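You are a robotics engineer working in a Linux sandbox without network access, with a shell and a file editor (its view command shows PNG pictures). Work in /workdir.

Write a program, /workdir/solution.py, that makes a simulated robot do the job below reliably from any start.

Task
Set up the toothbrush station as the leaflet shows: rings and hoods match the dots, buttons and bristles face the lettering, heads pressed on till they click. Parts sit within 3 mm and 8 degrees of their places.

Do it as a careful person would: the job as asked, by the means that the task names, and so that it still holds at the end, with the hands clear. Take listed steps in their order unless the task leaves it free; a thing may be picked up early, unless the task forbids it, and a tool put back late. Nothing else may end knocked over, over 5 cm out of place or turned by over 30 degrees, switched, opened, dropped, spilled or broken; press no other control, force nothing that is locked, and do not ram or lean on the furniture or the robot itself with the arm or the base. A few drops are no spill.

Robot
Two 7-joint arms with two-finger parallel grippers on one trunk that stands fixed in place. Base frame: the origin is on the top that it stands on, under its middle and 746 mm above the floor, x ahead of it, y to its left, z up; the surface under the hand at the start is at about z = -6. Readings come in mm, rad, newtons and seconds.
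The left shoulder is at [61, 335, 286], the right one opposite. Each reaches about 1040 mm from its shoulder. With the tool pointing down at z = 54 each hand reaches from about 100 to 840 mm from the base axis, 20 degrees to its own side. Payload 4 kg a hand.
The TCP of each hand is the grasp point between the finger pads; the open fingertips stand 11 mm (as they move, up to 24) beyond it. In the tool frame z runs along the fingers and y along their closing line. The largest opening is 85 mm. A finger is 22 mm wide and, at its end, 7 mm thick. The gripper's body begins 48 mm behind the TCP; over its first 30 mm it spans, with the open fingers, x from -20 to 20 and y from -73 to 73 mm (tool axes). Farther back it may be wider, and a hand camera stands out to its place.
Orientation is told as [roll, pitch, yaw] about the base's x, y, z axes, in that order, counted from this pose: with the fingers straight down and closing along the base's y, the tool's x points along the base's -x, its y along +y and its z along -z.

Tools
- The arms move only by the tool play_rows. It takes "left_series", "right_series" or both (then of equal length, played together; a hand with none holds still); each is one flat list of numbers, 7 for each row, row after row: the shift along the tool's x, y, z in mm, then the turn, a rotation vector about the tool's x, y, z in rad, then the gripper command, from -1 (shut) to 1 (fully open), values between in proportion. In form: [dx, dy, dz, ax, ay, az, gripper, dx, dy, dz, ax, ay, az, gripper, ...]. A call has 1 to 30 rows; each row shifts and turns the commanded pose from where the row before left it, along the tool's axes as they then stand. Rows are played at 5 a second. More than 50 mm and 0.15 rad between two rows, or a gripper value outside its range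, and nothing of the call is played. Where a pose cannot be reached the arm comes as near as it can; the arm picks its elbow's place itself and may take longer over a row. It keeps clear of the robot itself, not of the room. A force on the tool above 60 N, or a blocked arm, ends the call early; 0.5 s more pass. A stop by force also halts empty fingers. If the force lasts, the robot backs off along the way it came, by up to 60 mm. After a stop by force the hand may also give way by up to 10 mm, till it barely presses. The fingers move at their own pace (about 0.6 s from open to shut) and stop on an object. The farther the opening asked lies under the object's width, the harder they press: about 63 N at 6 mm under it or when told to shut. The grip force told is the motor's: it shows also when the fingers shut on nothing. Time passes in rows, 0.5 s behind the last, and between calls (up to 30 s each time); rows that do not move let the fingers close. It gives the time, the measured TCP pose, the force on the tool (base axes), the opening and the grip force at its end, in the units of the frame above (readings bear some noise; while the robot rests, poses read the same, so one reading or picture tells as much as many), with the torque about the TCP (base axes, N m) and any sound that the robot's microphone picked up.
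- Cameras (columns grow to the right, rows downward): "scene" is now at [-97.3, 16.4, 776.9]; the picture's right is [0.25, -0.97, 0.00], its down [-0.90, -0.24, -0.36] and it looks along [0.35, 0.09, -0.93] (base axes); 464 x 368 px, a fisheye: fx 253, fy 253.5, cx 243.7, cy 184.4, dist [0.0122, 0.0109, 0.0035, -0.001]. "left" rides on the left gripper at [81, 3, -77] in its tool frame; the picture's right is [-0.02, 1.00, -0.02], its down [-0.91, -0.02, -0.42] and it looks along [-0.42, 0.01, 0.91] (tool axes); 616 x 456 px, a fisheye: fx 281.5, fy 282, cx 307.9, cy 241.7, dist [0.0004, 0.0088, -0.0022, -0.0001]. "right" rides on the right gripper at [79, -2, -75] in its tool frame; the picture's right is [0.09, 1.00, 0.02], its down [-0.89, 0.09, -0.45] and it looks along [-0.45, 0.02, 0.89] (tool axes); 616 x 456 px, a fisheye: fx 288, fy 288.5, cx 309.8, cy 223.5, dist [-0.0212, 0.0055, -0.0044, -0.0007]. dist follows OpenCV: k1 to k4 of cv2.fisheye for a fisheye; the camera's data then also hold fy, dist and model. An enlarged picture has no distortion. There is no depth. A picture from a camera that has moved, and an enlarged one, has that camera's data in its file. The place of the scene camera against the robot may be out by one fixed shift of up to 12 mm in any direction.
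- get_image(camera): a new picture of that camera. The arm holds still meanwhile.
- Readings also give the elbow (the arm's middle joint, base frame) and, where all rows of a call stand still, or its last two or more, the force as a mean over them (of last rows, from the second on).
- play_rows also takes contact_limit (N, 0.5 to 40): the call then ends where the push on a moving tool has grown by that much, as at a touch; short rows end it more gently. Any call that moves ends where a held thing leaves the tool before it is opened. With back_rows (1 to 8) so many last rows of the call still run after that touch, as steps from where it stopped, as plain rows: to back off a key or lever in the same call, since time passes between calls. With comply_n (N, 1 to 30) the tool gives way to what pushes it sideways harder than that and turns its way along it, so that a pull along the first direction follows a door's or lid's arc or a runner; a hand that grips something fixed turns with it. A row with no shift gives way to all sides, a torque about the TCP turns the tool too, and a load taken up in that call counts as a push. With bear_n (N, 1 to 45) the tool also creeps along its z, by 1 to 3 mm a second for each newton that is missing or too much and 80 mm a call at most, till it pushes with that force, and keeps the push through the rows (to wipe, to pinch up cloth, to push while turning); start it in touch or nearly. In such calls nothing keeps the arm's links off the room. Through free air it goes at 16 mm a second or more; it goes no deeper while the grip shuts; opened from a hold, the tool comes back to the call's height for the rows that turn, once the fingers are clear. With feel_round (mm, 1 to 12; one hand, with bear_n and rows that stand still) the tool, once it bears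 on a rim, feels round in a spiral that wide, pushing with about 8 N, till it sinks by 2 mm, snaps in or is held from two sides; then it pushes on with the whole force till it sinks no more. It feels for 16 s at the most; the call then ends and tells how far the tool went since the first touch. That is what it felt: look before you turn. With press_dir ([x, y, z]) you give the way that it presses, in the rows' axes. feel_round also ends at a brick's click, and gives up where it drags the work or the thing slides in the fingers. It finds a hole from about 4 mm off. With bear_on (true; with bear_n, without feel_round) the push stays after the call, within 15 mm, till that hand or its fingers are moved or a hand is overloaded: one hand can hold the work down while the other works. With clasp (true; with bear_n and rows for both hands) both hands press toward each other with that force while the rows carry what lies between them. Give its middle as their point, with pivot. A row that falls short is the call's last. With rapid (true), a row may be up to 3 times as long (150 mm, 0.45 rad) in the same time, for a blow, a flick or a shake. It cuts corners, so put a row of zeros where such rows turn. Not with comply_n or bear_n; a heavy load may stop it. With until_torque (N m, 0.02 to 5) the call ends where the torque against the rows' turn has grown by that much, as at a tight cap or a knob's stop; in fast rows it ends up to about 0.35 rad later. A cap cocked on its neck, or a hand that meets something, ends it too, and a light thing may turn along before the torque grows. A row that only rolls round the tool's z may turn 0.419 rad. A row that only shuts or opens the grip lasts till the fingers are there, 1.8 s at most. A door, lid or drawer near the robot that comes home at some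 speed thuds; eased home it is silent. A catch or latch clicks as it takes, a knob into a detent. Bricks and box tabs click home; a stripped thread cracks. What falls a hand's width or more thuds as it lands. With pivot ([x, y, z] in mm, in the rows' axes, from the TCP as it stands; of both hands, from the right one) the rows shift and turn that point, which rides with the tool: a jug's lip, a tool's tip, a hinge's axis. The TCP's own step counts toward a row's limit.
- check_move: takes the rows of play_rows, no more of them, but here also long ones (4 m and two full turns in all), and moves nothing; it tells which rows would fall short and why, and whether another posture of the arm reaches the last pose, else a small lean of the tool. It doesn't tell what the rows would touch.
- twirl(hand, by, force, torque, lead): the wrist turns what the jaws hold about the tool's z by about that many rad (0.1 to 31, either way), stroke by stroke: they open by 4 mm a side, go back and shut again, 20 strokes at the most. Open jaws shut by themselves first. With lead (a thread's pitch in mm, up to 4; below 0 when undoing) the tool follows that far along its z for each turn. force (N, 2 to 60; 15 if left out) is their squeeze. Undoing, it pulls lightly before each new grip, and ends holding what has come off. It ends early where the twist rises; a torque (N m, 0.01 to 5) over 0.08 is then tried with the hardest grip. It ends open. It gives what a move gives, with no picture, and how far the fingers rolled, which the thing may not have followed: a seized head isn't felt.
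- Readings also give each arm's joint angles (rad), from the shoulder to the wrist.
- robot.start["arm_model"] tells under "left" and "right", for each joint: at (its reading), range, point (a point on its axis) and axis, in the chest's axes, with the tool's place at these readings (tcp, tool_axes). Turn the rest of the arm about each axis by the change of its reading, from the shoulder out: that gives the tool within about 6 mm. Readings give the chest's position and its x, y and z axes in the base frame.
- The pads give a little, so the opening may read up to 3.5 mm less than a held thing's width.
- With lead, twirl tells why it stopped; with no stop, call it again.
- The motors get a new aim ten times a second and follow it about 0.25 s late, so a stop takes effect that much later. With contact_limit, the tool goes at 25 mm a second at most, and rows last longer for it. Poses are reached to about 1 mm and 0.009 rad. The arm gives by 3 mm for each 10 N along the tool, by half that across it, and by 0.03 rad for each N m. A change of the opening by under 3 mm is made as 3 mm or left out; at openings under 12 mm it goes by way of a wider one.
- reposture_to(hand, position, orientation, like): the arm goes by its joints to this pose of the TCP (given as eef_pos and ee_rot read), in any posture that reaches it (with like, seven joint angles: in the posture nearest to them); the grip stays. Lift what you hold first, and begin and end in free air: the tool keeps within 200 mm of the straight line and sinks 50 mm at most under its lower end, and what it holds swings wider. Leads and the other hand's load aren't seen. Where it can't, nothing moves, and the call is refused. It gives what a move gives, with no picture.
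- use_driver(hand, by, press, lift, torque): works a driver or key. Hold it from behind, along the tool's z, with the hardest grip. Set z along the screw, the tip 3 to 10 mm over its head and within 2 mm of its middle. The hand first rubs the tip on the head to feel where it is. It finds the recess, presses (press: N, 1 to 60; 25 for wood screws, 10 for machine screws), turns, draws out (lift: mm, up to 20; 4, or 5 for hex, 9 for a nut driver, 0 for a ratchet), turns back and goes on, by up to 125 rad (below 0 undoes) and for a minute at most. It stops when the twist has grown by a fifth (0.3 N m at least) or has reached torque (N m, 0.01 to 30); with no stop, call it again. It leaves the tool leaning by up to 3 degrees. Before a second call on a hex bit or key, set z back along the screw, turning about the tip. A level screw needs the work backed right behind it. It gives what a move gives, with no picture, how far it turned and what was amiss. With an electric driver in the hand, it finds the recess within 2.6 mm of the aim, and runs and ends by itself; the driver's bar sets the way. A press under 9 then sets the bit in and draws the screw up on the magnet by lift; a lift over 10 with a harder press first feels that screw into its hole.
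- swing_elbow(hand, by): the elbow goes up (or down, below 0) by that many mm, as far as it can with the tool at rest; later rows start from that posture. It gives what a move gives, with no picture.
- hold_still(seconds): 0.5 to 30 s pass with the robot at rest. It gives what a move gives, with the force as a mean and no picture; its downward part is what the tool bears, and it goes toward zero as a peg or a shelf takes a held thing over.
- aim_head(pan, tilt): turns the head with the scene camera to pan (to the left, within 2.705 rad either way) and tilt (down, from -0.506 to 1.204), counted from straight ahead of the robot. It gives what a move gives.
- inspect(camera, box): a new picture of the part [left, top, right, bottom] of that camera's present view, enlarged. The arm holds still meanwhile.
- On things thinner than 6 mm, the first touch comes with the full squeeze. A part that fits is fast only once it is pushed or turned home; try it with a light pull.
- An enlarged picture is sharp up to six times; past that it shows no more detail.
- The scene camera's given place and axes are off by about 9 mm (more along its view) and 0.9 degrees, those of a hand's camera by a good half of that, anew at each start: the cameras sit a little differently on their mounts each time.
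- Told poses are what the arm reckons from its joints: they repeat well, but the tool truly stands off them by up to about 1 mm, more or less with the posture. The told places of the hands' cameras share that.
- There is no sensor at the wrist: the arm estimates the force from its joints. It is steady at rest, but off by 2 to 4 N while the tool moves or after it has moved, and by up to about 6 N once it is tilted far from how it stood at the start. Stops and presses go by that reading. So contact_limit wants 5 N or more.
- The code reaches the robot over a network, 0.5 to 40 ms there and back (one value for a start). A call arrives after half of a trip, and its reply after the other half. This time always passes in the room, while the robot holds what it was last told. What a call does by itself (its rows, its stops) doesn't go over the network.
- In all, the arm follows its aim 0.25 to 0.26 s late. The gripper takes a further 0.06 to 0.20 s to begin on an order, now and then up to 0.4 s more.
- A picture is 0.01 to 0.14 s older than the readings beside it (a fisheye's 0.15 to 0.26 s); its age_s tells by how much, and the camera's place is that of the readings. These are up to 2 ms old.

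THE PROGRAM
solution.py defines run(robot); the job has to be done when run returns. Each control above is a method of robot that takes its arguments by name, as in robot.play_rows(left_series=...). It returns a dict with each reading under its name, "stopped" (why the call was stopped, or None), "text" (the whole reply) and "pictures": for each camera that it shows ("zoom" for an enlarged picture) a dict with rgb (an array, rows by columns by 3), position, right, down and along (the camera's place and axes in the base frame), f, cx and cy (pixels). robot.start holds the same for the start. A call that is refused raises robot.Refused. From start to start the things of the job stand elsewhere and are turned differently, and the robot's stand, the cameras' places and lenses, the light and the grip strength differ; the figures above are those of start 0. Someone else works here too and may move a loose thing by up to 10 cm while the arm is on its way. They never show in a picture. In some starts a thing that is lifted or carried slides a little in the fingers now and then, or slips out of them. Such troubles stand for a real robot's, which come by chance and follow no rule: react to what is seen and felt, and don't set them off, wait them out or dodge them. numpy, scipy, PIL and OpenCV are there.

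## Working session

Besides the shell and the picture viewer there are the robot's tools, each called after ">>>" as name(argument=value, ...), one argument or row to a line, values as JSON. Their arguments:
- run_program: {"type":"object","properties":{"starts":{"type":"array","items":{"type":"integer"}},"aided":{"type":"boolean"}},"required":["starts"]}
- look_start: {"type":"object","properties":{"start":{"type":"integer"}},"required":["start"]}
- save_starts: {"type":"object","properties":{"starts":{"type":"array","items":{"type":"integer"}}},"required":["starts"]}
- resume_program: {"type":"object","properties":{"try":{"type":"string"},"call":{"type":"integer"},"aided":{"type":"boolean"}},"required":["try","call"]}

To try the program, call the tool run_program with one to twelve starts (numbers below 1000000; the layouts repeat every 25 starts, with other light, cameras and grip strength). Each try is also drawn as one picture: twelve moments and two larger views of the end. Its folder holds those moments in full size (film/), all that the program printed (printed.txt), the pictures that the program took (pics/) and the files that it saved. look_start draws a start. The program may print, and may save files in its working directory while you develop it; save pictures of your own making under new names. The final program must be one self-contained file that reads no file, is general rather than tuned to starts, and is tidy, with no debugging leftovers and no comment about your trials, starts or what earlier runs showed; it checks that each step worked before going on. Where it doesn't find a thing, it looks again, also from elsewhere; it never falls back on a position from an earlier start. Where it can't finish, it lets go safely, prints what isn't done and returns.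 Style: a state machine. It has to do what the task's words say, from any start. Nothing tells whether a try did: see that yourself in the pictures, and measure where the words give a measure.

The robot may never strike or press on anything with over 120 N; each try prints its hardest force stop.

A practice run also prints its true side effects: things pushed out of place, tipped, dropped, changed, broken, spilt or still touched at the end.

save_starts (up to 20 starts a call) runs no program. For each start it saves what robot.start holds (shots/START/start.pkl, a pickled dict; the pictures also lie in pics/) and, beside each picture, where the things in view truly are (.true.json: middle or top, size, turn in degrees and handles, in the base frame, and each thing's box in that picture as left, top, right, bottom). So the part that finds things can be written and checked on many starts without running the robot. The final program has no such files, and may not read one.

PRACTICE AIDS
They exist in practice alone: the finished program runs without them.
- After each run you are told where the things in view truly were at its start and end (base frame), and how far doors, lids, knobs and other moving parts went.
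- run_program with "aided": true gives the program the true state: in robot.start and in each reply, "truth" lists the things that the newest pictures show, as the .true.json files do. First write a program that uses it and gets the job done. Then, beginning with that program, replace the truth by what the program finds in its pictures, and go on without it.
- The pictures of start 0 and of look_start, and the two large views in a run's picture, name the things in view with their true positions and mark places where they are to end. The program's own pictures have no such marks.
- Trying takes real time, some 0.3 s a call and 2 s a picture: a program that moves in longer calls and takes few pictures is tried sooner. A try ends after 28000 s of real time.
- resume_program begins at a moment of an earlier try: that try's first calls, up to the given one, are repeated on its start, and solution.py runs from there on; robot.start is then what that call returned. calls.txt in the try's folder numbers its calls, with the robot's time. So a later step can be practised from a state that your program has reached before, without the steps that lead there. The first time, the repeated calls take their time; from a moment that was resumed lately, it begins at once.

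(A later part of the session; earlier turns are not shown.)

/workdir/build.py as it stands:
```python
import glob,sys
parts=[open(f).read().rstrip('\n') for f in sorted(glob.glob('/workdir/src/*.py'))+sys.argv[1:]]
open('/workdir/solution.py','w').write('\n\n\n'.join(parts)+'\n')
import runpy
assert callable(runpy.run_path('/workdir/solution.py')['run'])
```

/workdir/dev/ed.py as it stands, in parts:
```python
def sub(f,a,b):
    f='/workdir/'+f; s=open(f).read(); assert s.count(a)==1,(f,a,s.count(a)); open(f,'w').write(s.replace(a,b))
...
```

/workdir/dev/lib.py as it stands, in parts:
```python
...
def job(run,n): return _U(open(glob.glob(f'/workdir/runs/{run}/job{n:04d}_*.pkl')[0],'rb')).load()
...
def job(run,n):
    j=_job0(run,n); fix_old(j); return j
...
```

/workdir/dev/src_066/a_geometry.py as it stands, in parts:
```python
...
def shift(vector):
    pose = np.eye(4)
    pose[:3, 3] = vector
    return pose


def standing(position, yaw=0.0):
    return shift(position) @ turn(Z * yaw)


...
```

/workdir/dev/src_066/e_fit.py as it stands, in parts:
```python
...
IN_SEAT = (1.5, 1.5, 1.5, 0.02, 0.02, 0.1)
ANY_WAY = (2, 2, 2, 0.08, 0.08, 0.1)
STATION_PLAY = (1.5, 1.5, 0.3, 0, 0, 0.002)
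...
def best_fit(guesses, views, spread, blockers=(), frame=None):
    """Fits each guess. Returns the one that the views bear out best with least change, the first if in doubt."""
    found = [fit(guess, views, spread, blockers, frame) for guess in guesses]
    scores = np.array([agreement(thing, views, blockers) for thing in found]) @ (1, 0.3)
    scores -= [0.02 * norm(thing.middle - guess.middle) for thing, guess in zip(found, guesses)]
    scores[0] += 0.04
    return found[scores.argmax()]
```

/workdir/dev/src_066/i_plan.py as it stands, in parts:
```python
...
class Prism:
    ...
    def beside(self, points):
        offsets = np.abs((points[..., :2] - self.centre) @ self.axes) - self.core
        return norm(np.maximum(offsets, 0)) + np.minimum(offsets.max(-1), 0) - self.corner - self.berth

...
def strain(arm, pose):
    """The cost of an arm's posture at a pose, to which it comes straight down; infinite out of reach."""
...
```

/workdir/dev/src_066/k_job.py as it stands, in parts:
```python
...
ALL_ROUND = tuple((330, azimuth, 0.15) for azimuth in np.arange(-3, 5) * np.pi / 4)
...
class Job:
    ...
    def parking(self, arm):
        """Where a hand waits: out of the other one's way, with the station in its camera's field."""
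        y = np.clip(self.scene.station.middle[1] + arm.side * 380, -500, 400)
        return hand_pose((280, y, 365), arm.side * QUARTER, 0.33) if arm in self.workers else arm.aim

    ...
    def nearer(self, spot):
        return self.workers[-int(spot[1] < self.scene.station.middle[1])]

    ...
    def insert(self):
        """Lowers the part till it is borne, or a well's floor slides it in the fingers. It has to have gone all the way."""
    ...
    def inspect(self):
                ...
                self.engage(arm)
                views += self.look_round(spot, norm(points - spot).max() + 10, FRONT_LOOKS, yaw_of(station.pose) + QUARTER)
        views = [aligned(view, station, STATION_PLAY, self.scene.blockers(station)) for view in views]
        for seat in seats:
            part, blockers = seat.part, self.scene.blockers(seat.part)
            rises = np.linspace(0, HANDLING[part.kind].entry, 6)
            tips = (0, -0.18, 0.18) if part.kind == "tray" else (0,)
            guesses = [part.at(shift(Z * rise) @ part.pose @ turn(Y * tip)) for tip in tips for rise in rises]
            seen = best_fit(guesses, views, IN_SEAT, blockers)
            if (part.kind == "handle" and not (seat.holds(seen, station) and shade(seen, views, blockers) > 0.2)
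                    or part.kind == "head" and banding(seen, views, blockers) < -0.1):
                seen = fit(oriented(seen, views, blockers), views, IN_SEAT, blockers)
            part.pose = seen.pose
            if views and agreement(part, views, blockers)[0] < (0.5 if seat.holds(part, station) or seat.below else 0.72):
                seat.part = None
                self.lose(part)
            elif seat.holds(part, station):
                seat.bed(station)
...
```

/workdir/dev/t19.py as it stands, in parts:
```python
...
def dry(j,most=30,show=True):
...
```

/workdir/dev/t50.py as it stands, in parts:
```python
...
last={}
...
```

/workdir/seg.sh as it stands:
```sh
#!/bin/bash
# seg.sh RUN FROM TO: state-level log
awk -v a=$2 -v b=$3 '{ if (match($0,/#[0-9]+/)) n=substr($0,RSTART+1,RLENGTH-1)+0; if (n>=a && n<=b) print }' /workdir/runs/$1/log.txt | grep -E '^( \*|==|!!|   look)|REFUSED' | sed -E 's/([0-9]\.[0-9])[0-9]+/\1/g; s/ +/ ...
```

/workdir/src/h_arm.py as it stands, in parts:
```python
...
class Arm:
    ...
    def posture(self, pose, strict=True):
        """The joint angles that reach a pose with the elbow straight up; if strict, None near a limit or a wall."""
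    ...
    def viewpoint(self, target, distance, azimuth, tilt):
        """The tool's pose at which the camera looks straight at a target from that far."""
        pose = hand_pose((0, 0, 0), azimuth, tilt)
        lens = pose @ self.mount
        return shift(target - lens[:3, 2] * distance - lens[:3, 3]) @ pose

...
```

View /tmp/a.png

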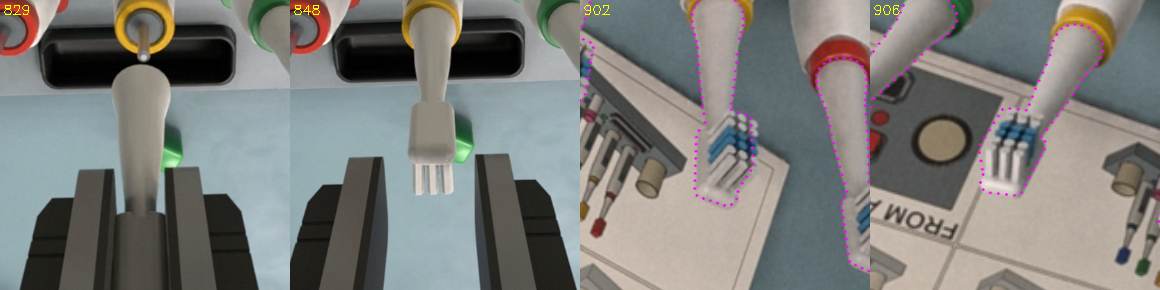

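```bash
cd /workdir && grep -E "^   #(92[02468]|93[02468]|94[0-1]) " runs/066_start116/log.txt | awk '{print $1,$8,$15,$19}' | tr '\n' ';'; echo; ./seg.sh 066_start122 130 300 150 | sed 's/cpu.*//; s/lean 0.0°//' | cut -c1-125 | grep -v "track.*True" | head -44
```

```text
#920 214.2] 22.0] 11.0;#922 214.4] 30.3] 11.0;#924 214.1] 37.5] 11.0;#926 212.4] 40.8] 11.0;#928 208.0] 41.2] 11.0;#930 204.2] 42.0] 11.0;#932 200.3] 42.1] 10.6;#934 196.5] 42.7] 10.6;#936 192.4] 44.0] 10.6;#938 190.7] 47.1] 10.6;#940 190.5] 55.3] 10.6;#941 190.5] 0.6] 10.6;
#130  * aim timer foot [-0.1 0.0 0.0] rot [0. 0.1 0.0] [0.9 0.2] goal [-0.0 -1.0 0.4]
 * insert timer [ 0.0 -0.7 0.2] RELEASE clicks 0
== #135 tray left cost 15.4 tilt 0.2 0.2 w 32.4 46 grasp [33.8 0. 48.8] (398.8 -68.1 -7.8 | 75.6° ) 
#147 #148  * aim tray foot [-2.9 0.3 5.4] rot [-0.4 -5.6 0.0] [0.7 0.3] goal [0.2 0.1 0.2]
 * insert tray [-0.1 -0.9 11.5] AIM clicks 0
!! insert -> AIM #150 tray []
#152 #153  * aim tray foot [13.5 0.3 11.3] rot [ 0.1 10.8 -0.5] [0.7 0.4] goal [0.0 0.3 0.2]
 * insert tray [-0.3 -1.4 -7.7] RELEASE clicks 0
#162  * inspect timer OK [-0.4 -0.7 0. ] 0.0°  [0.8 0.5] 
 * inspect tray BAD !! [0.6 1.7 9.1 ] -8.3° lean 0.9° [0.8 0.9] 
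== #164 tray left cost 14.5 tilt 0.5 0.5 w 32.4 47 grasp [36.6 0. 47.7] (229.6 247.9 13.8 | -92.1° lean 0.9°) 
 * insert tray [0.4 0.0 8.7] RELEASE clicks 0
#181  * inspect tray BAD !! [-1.8 1.2 12.4] -1.4° lean 9.9° [0.9 0.9 ] 
== #183 tray left cost 13.6 tilt 0.4 0.2 w 32.4 47 grasp [33.8 0. 48.8] (226.8 250.3 17.4 | -85.2° lean 9.9°) 
 * insert tray [ 0.3 -0.4 6.1] RELEASE clicks 0
#200  * inspect tray BAD !! [-1.3 -2.0 12.1] -9.3° lean 0.8° [0.8 0.9 ] 
== #202 tray left cost 14.5 tilt 0.2 0.2 w 32.4 47 grasp [33.8 0. 48.8] (227.6 244.2 16.8 | -93.1° lean 0.8°) 
!! grasp -> SEARCH #212 tray ['tray']
#215 #219 #223 #227 !! found tray (228.3 249.7 9.3 | 95.4° lean 3.0°) 
== #227 tray right cost 16.2 tilt 0.2 0.2 w 32.4 47 grasp [33.8 0. 48.8] (228.3 249.7 9.3 | 95.4° lean 3.0°) 
 * insert tray [ 0.8 -0.2 3.1] RELEASE clicks 0
#248  * inspect tray BAD !! [-1.9 2.8 13.6] -8.9° lean 1.4° [0.8 0.9] 
== #248 tray right cost 15.7 tilt 0.5 0.5 w 32.4 47 grasp [-36.6 0. 47.7] (227.0 249.2 18.4 | -92.7° lean 1.4°) 
 * insert tray [ 0.2 -0.0 12.1] RELEASE clicks 0
#269  * inspect tray BAD !! [ 0.4 -0.8 9.6 ] -0.4° lean 10.6° [0.9 0.9] 
== #269 tray right cost 16.2 tilt 0.4 0.2 w 32.4 47 grasp [33.8 0. 48.8] (229.1 248.4 14.6 | 95.8° lean 10.6°) 
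 * insert tray [0.5 0.4 0.4] RELEASE clicks 0
#290  * inspect tray OK [ 0.8 -0.2 -0. ] -0.6°  [0.9 0.9 ] 
== #290 beaker left cost 9.6 tilt 0.0 0.0 w 54.8 69 grasp [ 0. 0. 76.7] (12.6 648.8 -7.7 | 0.0° ) 
```

```bash
cd /workdir && python - <<'E'
import sys; sys.path.insert(0,'dev')
from ed import *
sub('src/k_job.py','''            seen = best_fit(guesses, views, IN_SEAT, blockers)
''','''            seen = best_fit(guesses, views, ON_SHAFT if part.kind == "head" else IN_SEAT, blockers)
''')
sub('src/e_fit.py','''ANY_WAY = ''','''ON_SHAFT = (1.5, 1.5, 1.5, 0.02, 0.02, 0)  # how a head is turned shows only from close above
ANY_WAY = ''')
E
sed -n 1,16p src/e_fit.py; cd dev; cat > t84.py <<'E'
from t50 import *
from t19 import dry
for k in sorted(last)[int(sys.argv[1])::2]:
    r,n=last[k]; j=job(r,n); j.shifts.clear(); j.pressing=()
    for a in j.arms: a.walls=j.scene.walls
    D=j.scene.walls[1].beside(j.arms[0].shoulder)
    if D>330 and k!=23: continue
    rk=j.scene.props['rack']; a=j.nearer(rk.middle); cnt=[]
    for h in [p for p in j.scene.parts if p.kind=='handle']:
        c=0
        for d,az,t in ALL_ROUND:
            st=a.viewpoint(h.middle,d,a.side*az,t); lens=(st@a.mount)[:3,3]
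            c+=any(strain(a,standing(lens,s)@shift(-lens)@st)<np.inf for s in (0,.6,-.6,1.2,-1.2))
        cnt.append(c)
    park=[a.posture(j.parking(a)) is not None for a in j.workers]
    o,left=dry(j,45,False); print(k,r,round(D),len(o),sum('DET' in x for x in o),'left',left,'looks',cnt,park,flush=True)
E
(timeout 570 python t84.py 0 > /tmp/m1.txt 2>&1 & timeout 570 python t84.py 1 > /tmp/m2.txt 2>&1; wait); cat /tmp/m1.txt /tmp/m2.txt | tr -d "'" | cut -c1-170
```

```text
# ---------------------------------------------------------------- fitting a shape to pictures

GRAZING = 0.12
DRIFT = 0.003  # by how much of their range views from different postures disagree
SCATTER = np.vstack([np.zeros(7), np.random.default_rng(0).normal(size=(39, 7))])
# How far off a thing may be: three shifts and three turns.
ON_SUPPORT = (2, 2, 0.3, 0, 0, 0.2)
NEARBY = (2, 2, 0.3, 0.004, 0.004, 0.15)
IN_HAND = (1.5, 1, 0.5, 0.02, 0.03, 0.03)
IN_SEAT = (1.5, 1.5, 1.5, 0.02, 0.02, 0.1)
ON_SHAFT = (1.5, 1.5, 1.5, 0.02, 0.02, 0)  # how a head is turned shows only from close above
ANY_WAY = (2, 2, 2, 0.08, 0.08, 0.1)
STATION_PLAY = (1.5, 1.5, 0.3, 0, 0, 0.002)
HOST_PLAY = (1.5, 1.5, 0.3, 0.005, 0.005, 0.01)

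Contour = collections.namedtuple("Contour", "points normals painted")
2 037_start52 305 22 0 left [] looks [8, 8, 8, 8] [True, True]
4 036_start54 269 22 0 left [] looks [7, 7, 8, 7] [True, True]
6 037_start81 313 24 1 left [] looks [7, 7, 7, 7] [True, True]
8 036_start58 305 23 0 left [] looks [8, 8, 7, 8] [True, True]
10 039_start35 298 21 0 left [] looks [8, 7, 7, 7] [True, True]
18 066_start118 202 23 1 left [] looks [6, 6, 6, 6] [True, True]
20 047_start20 321 25 2 left [] looks [8, 7, 7, 8] [True, True]
1 036_start51 223 22 1 left [] looks [8, 8, 8, 8] [True, True]
3 037_start78 321 25 2 left [] looks [7, 8, 7, 8] [True, True]
7 036_start57 286 24 0 left [] looks [7, 7, 7, 8] [True, True]
9 037_start59 330 22 0 left [] looks [8, 8, 7, 7] [True, True]
11 046_start61 324 24 1 left [] looks [7, 8, 7, 8] [True, True]
15 046_start15 205 23 0 left [] looks [7, 7, 7, 7] [True, True]
19 066_start119 197 24 1 left [] looks [8, 7, 7, 7] [True, True]
```

```bash
cd /workdir && python build.py dev/hook.py; rm -f log.txt; rm -rf dev/src_067; cp -r src dev/src_067
```

```text
(no output)
```

>>> run_program(
  starts=[111,120,121,124,144,143],
)

```text
start 111: the program ran to its end; ended at 1498 s after 947 calls; force stops 0; side effects: none; picture: runs/067_start111/film.png
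truly, at the start (base frame, mm): toothbrush handle middle [227.0, 442.0, 84.0], turned 140.0 degrees; red ring middle [412.0, -193.0, 1.0], turned -65.0 degrees; red hood middle [237.0, -490.0, 11.0], turned -89.0 degrees; toothbrush handle middle [220.0, 386.0, 83.0], turned 4.0 degrees; yellow ring middle [12.0, -209.0, 1.0], turned -45.0 degrees; yellow hood middle [484.0, -288.0, 11.0], turned -169.0 degrees; toothbrush handle middle [213.0, 330.0, 83.0], turned 74.0 degrees; green ring middle [158.0, -159.0, 1.0], turned -41.0 degrees; green hood middle [507.0, -244.0, 11.0], turned 117.0 degrees; toothbrush handle middle [207.0, 275.0, 86.0], turned 115.0 degrees; blue ring middle [65.0, -120.0, 1.0], turned 45.0 degrees; blue hood middle [182.0, -425.0, 11.0], turned 78.0 degrees; rinsing beaker middle [139.0, 195.0, 36.0], turned 26.0 degrees; rinsing beaker middle [420.0, 440.0, 36.0], turned 86.0 degrees; floss tray middle [465.0, -374.0, 14.0], turned -160.0 degrees; sand timer middle [146.0, 383.0, 33.0], turned -62.0 degrees
truly, at the end (base frame, mm): toothbrush handle middle [303.0, 85.0, 89.0], turned -86.0 degrees; red ring middle [303.0, 85.0, 141.0], turned 0.0 degrees; red hood middle [299.0, 86.0, 213.0], turned 96.0 degrees; toothbrush handle middle [318.0, -64.0, 89.0], turned -84.0 degrees; yellow ring middle [307.0, 35.0, 141.0], turned 110.0 degrees; yellow hood middle [303.0, 35.0, 213.0], turned -84.0 degrees; toothbrush handle middle [307.0, 35.0, 89.0], turned -84.0 degrees; green ring middle [313.0, -16.0, 141.0], turned -126.0 degrees; green hood middle [309.0, -15.0, 213.0], turned -83.0 degrees; toothbrush handle middle [313.0, -16.0, 89.0], turned -85.0 degrees; blue ring middle [319.0, -64.0, 141.0], turned -10.0 degrees;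 blue hood middle [313.0, -65.0, 213.0], turned -84.0 degrees; rinsing beaker middle [269.0, 141.0, 48.0], turned 134.0 degrees; rinsing beaker middle [298.0, -127.0, 48.0], turned 2.0 degrees; floss tray middle [243.0, 33.0, 26.0], turned -84.0 degrees; sand timer middle [253.0, -69.0, 45.0], turned -90.0 degrees
The toothbrush station is set up.

start 120: the program ran to its end; ended at 1334 s after 875 calls; force stops 0; side effects: none; picture: runs/067_start120/film.png
truly, at the start (base frame, mm): toothbrush handle middle [248.0, 380.0, 82.0], turned -52.0 degrees; red ring middle [484.0, -243.0, 0.0], turned 60.0 degrees; red hood middle [335.0, -391.0, 20.0], turned 135.0 degrees; toothbrush handle middle [254.0, 325.0, 82.0], turned -66.0 degrees; yellow ring middle [356.0, -343.0, 10.0], turned 179.0 degrees; yellow hood middle [401.0, -283.0, 20.0], turned -79.0 degrees; toothbrush handle middle [261.0, 269.0, 82.0], turned -176.0 degrees; green ring middle [399.0, -359.0, 10.0], turned -169.0 degrees; green hood middle [267.0, -454.0, 10.0], turned 98.0 degrees; toothbrush handle middle [268.0, 214.0, 82.0], turned 20.0 degrees; blue ring middle [433.0, -149.0, 0.0], turned -124.0 degrees; blue hood middle [205.0, -406.0, 10.0], turned 59.0 degrees; rinsing beaker middle [366.0, 359.0, 35.0], turned -24.0 degrees; rinsing beaker middle [181.0, 223.0, 35.0], turned -158.0 degrees; floss tray middle [552.0, -356.0, 13.0], turned 16.0 degrees; brush head middle [388.0, -247.0, 44.0], turned -87.0 degrees
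truly, at the end (base frame, mm): toothbrush handle middle [330.0, -24.0, 88.0], turned -85.0 degrees; red ring middle [322.0, 77.0, 140.0], turned -160.0 degrees; red hood middle [318.0, 77.0, 211.0], turned -85.0 degrees; toothbrush handle middle [326.0, 27.0, 88.0], turned -87.0 degrees; yellow ring middle [326.0, 27.0, 140.0], turned -162.0 degrees; yellow hood middle [322.0, 26.0, 211.0], turned -85.0 degrees; toothbrush handle middle [322.0, 77.0, 88.0], turned -84.0 degrees; green ring middle [330.0, -24.0, 140.0], turned 1.0 degrees; green hood middle [326.0, -23.0, 211.0], turned -85.0 degrees; toothbrush handle middle [334.0, -73.0, 88.0], turned -85.0 degrees; blue ring middle [334.0, -74.0, 140.0], turned 121.0 degrees; blue hood middle [329.0, -73.0, 211.0], turned -85.0 degrees; rinsing beaker middle [311.0, -135.0, 47.0], turned -80.0 degrees; rinsing beaker middle [289.0, 133.0, 47.0], turned 162.0 degrees; floss tray middle [261.0, 26.0, 25.0], turned 95.0 degrees; sand timer middle [268.0, -75.0, 44.0], turned -173.0 degrees
The toothbrush station is set up.

start 121: the program ran to its end; ended at 1961 s after 1236 calls; force stops 0; side effects: none; picture: runs/067_start121/film.png
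truly, at the start (base frame, mm): toothbrush handle middle [342.0, 485.0, 83.0], turned 177.0 degrees; red ring middle [240.0, -484.0, -2.0], turned -29.0 degrees; red hood middle [111.0, -111.0, 9.0], turned 5.0 degrees; toothbrush handle middle [334.0, 427.0, 87.0], turned 137.0 degrees; yellow ring middle [434.0, -34.0, -2.0], turned 25.0 degrees; yellow hood middle [180.0, -442.0, 9.0], turned 88.0 degrees; toothbrush handle middle [327.0, 370.0, 83.0], turned 113.0 degrees; green ring middle [320.0, -431.0, -2.0], turned -127.0 degrees; green hood middle [93.0, -189.0, 9.0], turned 138.0 degrees; toothbrush handle middle [319.0, 312.0, 83.0], turned -67.0 degrees; blue ring middle [414.0, -81.0, -2.0], turned 47.0 degrees; blue hood middle [183.0, -11.0, 9.0], turned 16.0 degrees; rinsing beaker middle [426.0, 382.0, 34.0], turned 119.0 degrees; rinsing beaker middle [628.0, 266.0, 34.0], turned -171.0 degrees; floss tray middle [420.0, -294.0, 11.0], turned -69.0 degrees; sand timer middle [376.0, 274.0, 31.0], turned -24.0 degrees
truly, at the end (base frame, mm): toothbrush handle middle [319.0, -56.0, 90.0], turned -104.0 degrees; red ring middle [356.0, 94.0, 143.0], turned 100.0 degrees; red hood middle [352.0, 96.0, 217.0], turned -105.0 degrees; toothbrush handle middle [357.0, 94.0, 90.0], turned -105.0 degrees; yellow ring middle [345.0, 44.0, 143.0], turned 12.0 degrees; yellow hood middle [341.0, 44.0, 217.0], turned 76.0 degrees; toothbrush handle middle [345.0, 43.0, 90.0], turned -105.0 degrees; green ring middle [332.0, -6.0, 143.0], turned -68.0 degrees; green hood middle [327.0, -4.0, 217.0], turned -105.0 degrees; toothbrush handle middle [331.0, -6.0, 90.0], turned -108.0 degrees; blue ring middle [319.0, -57.0, 143.0], turned 61.0 degrees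; blue hood middle [315.0, -54.0, 217.0], turned 75.0 degrees; rinsing beaker middle [275.0, -108.0, 47.0], turned 45.0 degrees; rinsing beaker middle [345.0, 161.0, 47.0], turned 55.0 degrees; floss tray middle [282.0, 66.0, 24.0], turned 76.0 degrees; sand timer middle [254.0, -36.0, 43.0], turned -83.0 degrees
The toothbrush station is set up.

start 124: the program ran to its end; ended at 1181 s after 808 calls; force stops 0; side effects: none; picture: runs/067_start124/film.png
truly, at the start (base frame, mm): toothbrush handle middle [301.0, 488.0, 79.0], turned -129.0 degrees; red ring middle [536.0, -280.0, -2.0], turned 44.0 degrees; red hood middle [261.0, -370.0, 8.0], turned 19.0 degrees; toothbrush handle middle [296.0, 436.0, 74.0], turned 79.0 degrees; yellow ring middle [198.0, 60.0, -2.0], turned 34.0 degrees; yellow hood middle [214.0, -264.0, 18.0], turned -177.0 degrees; toothbrush handle middle [290.0, 385.0, 74.0], turned -80.0 degrees; green ring middle [141.0, 76.0, -2.0], turned -60.0 degrees; green hood middle [213.0, -397.0, 8.0], turned -37.0 degrees; toothbrush handle middle [285.0, 333.0, 74.0], turned 6.0 degrees; blue ring middle [458.0, -179.0, -2.0], turned 84.0 degrees; blue hood middle [167.0, -169.0, 8.0], turned 82.0 degrees; rinsing beaker middle [455.0, 312.0, 31.0], turned 18.0 degrees; rinsing beaker middle [506.0, 433.0, 31.0], turned 158.0 degrees; floss tray middle [391.0, -275.0, 10.0], turned 156.0 degrees; sand timer middle [238.0, 177.0, 28.0], turned 49.0 degrees
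truly, at the end (base frame, mm): toothbrush handle middle [367.0, 16.0, 80.0], turned -110.0 degrees; red ring middle [398.0, 104.0, 128.0], turned 100.0 degrees; red hood middle [394.0, 106.0, 194.0], turned -109.0 degrees; toothbrush handle middle [382.0, 60.0, 80.0], turned -110.0 degrees; yellow ring middle [383.0, 60.0, 128.0], turned 15.0 degrees; yellow hood middle [378.0, 62.0, 194.0], turned -109.0 degrees; toothbrush handle middle [398.0, 104.0, 80.0], turned -111.0 degrees; green ring middle [367.0, 16.0, 128.0], turned -80.0 degrees; green hood middle [363.0, 18.0, 194.0], turned -110.0 degrees; toothbrush handle middle [350.0, -27.0, 80.0], turned -109.0 degrees; blue ring middle [350.0, -26.0, 128.0], turned 128.0 degrees; blue hood middle [346.0, -25.0, 194.0], turned -109.0 degrees; rinsing beaker middle [308.0, -70.0, 42.0], turned -46.0 degrees; rinsing beaker middle [392.0, 165.0, 42.0], turned 124.0 degrees; floss tray middle [327.0, 85.0, 21.0], turned -109.0 degrees; sand timer middle [295.0, -5.0, 39.0], turned 44.0 degrees
The toothbrush station is set up.

start 144: the program ran to its end; ended at 1322 s after 878 calls; force stops 0; side effects: none; picture: runs/067_start144/film.png
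truly, at the start (base frame, mm): toothbrush handle middle [221.0, 339.0, 84.0], turned 32.0 degrees; red ring middle [404.0, -151.0, 2.0], turned 127.0 degrees; red hood middle [509.0, -447.0, 12.0], turned 39.0 degrees; toothbrush handle middle [237.0, 288.0, 80.0], turned -129.0 degrees; yellow ring middle [83.0, -241.0, 2.0], turned -173.0 degrees; yellow hood middle [504.0, -393.0, 12.0], turned -67.0 degrees; toothbrush handle middle [254.0, 238.0, 80.0], turned -69.0 degrees; green ring middle [90.0, -431.0, 2.0], turned 85.0 degrees; green hood middle [196.0, -137.0, 12.0], turned 5.0 degrees; toothbrush handle middle [270.0, 187.0, 80.0], turned 137.0 degrees; blue ring middle [263.0, -397.0, 12.0], turned -56.0 degrees; blue hood middle [146.0, -390.0, 12.0], turned -162.0 degrees; rinsing beaker middle [376.0, 260.0, 35.0], turned 93.0 degrees; rinsing beaker middle [66.0, 185.0, 35.0], turned 100.0 degrees; floss tray middle [443.0, -357.0, 14.0], turned 109.0 degrees; sand timer middle [152.0, 158.0, 32.0], turned 145.0 degrees
truly, at the end (base frame, mm): toothbrush handle middle [322.0, -50.0, 86.0], turned -85.0 degrees; red ring middle [322.0, -50.0, 135.0], turned 117.0 degrees; red hood middle [318.0, -49.0, 202.0], turned 97.0 degrees; toothbrush handle middle [327.0, -96.0, 86.0], turned -85.0 degrees; yellow ring middle [327.0, -96.0, 135.0], turned 42.0 degrees; yellow hood middle [323.0, -96.0, 202.0], turned 97.0 degrees; toothbrush handle middle [333.0, -144.0, 86.0], turned -85.0 degrees; green ring middle [332.0, -144.0, 135.0], turned -118.0 degrees; green hood middle [329.0, -145.0, 202.0], turned -84.0 degrees; toothbrush handle middle [338.0, -191.0, 86.0], turned -85.0 degrees; blue ring middle [338.0, -191.0, 135.0], turned 22.0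 degrees; blue hood middle [335.0, -192.0, 203.0], turned 97.0 degrees; rinsing beaker middle [318.0, -249.0, 46.0], turned -36.0 degrees; rinsing beaker middle [289.0, 4.0, 46.0], turned -29.0 degrees; floss tray middle [266.0, -98.0, 25.0], turned -84.0 degrees; sand timer middle [278.0, -195.0, 43.0], turned -118.0 degrees
The toothbrush station is set up.

start 143: the program ran to its end; ended at 1231 s after 796 calls; force stops 0; side effects: none; picture: runs/067_start143/film.png
truly, at the start (base frame, mm): toothbrush handle middle [103.0, 214.0, 76.0], turned -92.0 degrees; red ring middle [385.0, -83.0, -1.0], turned 9.0 degrees; red hood middle [425.0, -527.0, 5.0], turned -82.0 degrees; toothbrush handle middle [104.0, 161.0, 76.0], turned 105.0 degrees; yellow ring middle [273.0, -393.0, 8.0], turned -174.0 degrees; yellow hood middle [482.0, -461.0, 8.0], turned -17.0 degrees; toothbrush handle middle [105.0, 108.0, 78.0], turned 168.0 degrees; green ring middle [217.0, -594.0, -1.0], turned 129.0 degrees; green hood middle [169.0, -215.0, 8.0], turned -178.0 degrees; toothbrush handle middle [106.0, 55.0, 76.0], turned -120.0 degrees; blue ring middle [298.0, -561.0, -1.0], turned 98.0 degrees; blue hood middle [166.0, -386.0, 8.0], turned 48.0 degrees; rinsing beaker middle [330.0, 134.0, 31.0], turned -158.0 degrees; rinsing beaker middle [166.0, -103.0, 31.0], turned -9.0 degrees; floss tray middle [496.0, -377.0, 10.0], turned 20.0 degrees; sand timer middle [159.0, 294.0, 28.0], turned -151.0 degrees
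truly, at the end (base frame, mm): toothbrush handle middle [303.0, -42.0, 82.0], turned -84.0 degrees; red ring middle [303.0, -42.0, 131.0], turned 14.0 degrees; red hood middle [299.0, -43.0, 199.0], turned 95.0 degrees; toothbrush handle middle [312.0, -136.0, 82.0], turned -84.0 degrees; yellow ring middle [307.0, -90.0, 131.0], turned -123.0 degrees; yellow hood middle [303.0, -89.0, 198.0], turned 95.0 degrees; toothbrush handle middle [307.0, -90.0, 82.0], turned -85.0 degrees; green ring middle [311.0, -136.0, 131.0], turned -106.0 degrees; green hood middle [308.0, -136.0, 198.0], turned 95.0 degrees; toothbrush handle middle [317.0, -183.0, 82.0], turned -84.0 degrees; blue ring middle [316.0, -183.0, 131.0], turned -137.0 degrees; blue hood middle [313.0, -182.0, 198.0], turned 95.0 degrees; rinsing beaker middle [274.0, 12.0, 43.0], turned 178.0 degrees; rinsing beaker middle [296.0, -242.0, 43.0], turned -4.0 degrees; floss tray middle [247.0, -90.0, 22.0], turned 95.0 degrees; sand timer middle [254.0, -186.0, 40.0], turned -85.0 degrees
The toothbrush station is set up.
```

```bash
cd /workdir; python rep.py 067 1200
```

```text
## 067_start111
approach>CHOOSE#127; DET#334 handle l13; DET#359 timer l33
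SLIP lift#369; found timer (134 386 -4 | 0/0); DET#379 timer l31; verify>INSPECT#721; approach>SEARCH#844; found blue hood (202 -334 -4 | 113/0); wall 1423 cpu 219
## 067_start120
approach>SEARCH#176; found beaker (394 286 -4 | 0/0); grasp>SEARCH#789; found yellow hood (400 -283 5 | 101/0); grasp>SEARCH#813; found yellow hood (401 -283 5 | 100/0); wall 1220 cpu 143
## 067_start121
== #420 handle WRENCH left cost 7 tilt 0 0 w 26 41 grasp [ 0 -0 121] (332 428 -0 | 140/0) cpu 1; approach>SEARCH#475; found handle (330 486 -0 | 179/0); == #711 handle WRENCH left cost 7 tilt 0 0 w 26 41 grasp [ 0 -0 121] (324 430 -0 | 169/0) cpu 0
SLIP carry#918; found red ring (274 -470 -6 | 0/0)
SLIP carry#1148; found yellow hood (465 -171 4 | 179/89); DET#1181 yellow hood l34; wall 1736 cpu 190
## 067_start124
approach>SEARCH#502; found blue ring (376 -142 -6 | 0/0); wall 1098 cpu 130
## 067_start143
insert>AIM#162; verify>INSPECT#213; DET#746 red hood r23; wall 1106 cpu 142
## 067_start144
approach>SEARCH#203; found beaker (17 149 -3 | 0/0); DET#440 red ring r8; DET#694 head r20; wall 1212 cpu 150
```

```bash
cd /workdir && ls && cat build.py && wc -l src/*.py && diff -r src dev/src_067 | head
```

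```text
build.py
calls.sh
dev
lg.sh
mont.py
pics
rep.py
rep.sh
res.sh
runs
seg.sh
shots
solution.py
src
start0
tw.sh
import glob,sys
parts=[open(f).read().rstrip('\n') for f in sorted(glob.glob('/workdir/src/*.py'))+sys.argv[1:]]
open('/workdir/solution.py','w').write('\n\n\n'.join(parts)+'\n')
import runpy
assert callable(runpy.run_path('/workdir/solution.py')['run'])
   133 src/a_geometry.py
   165 src/b_shapes.py
   138 src/c_view.py
   107 src/d_station.py
   169 src/e_fit.py
   244 src/f_find.py
    56 src/g_hand.py
   217 src/h_arm.py
   263 src/i_plan.py
   279 src/j_scene.py
   756 src/k_job.py
  2527 total
```

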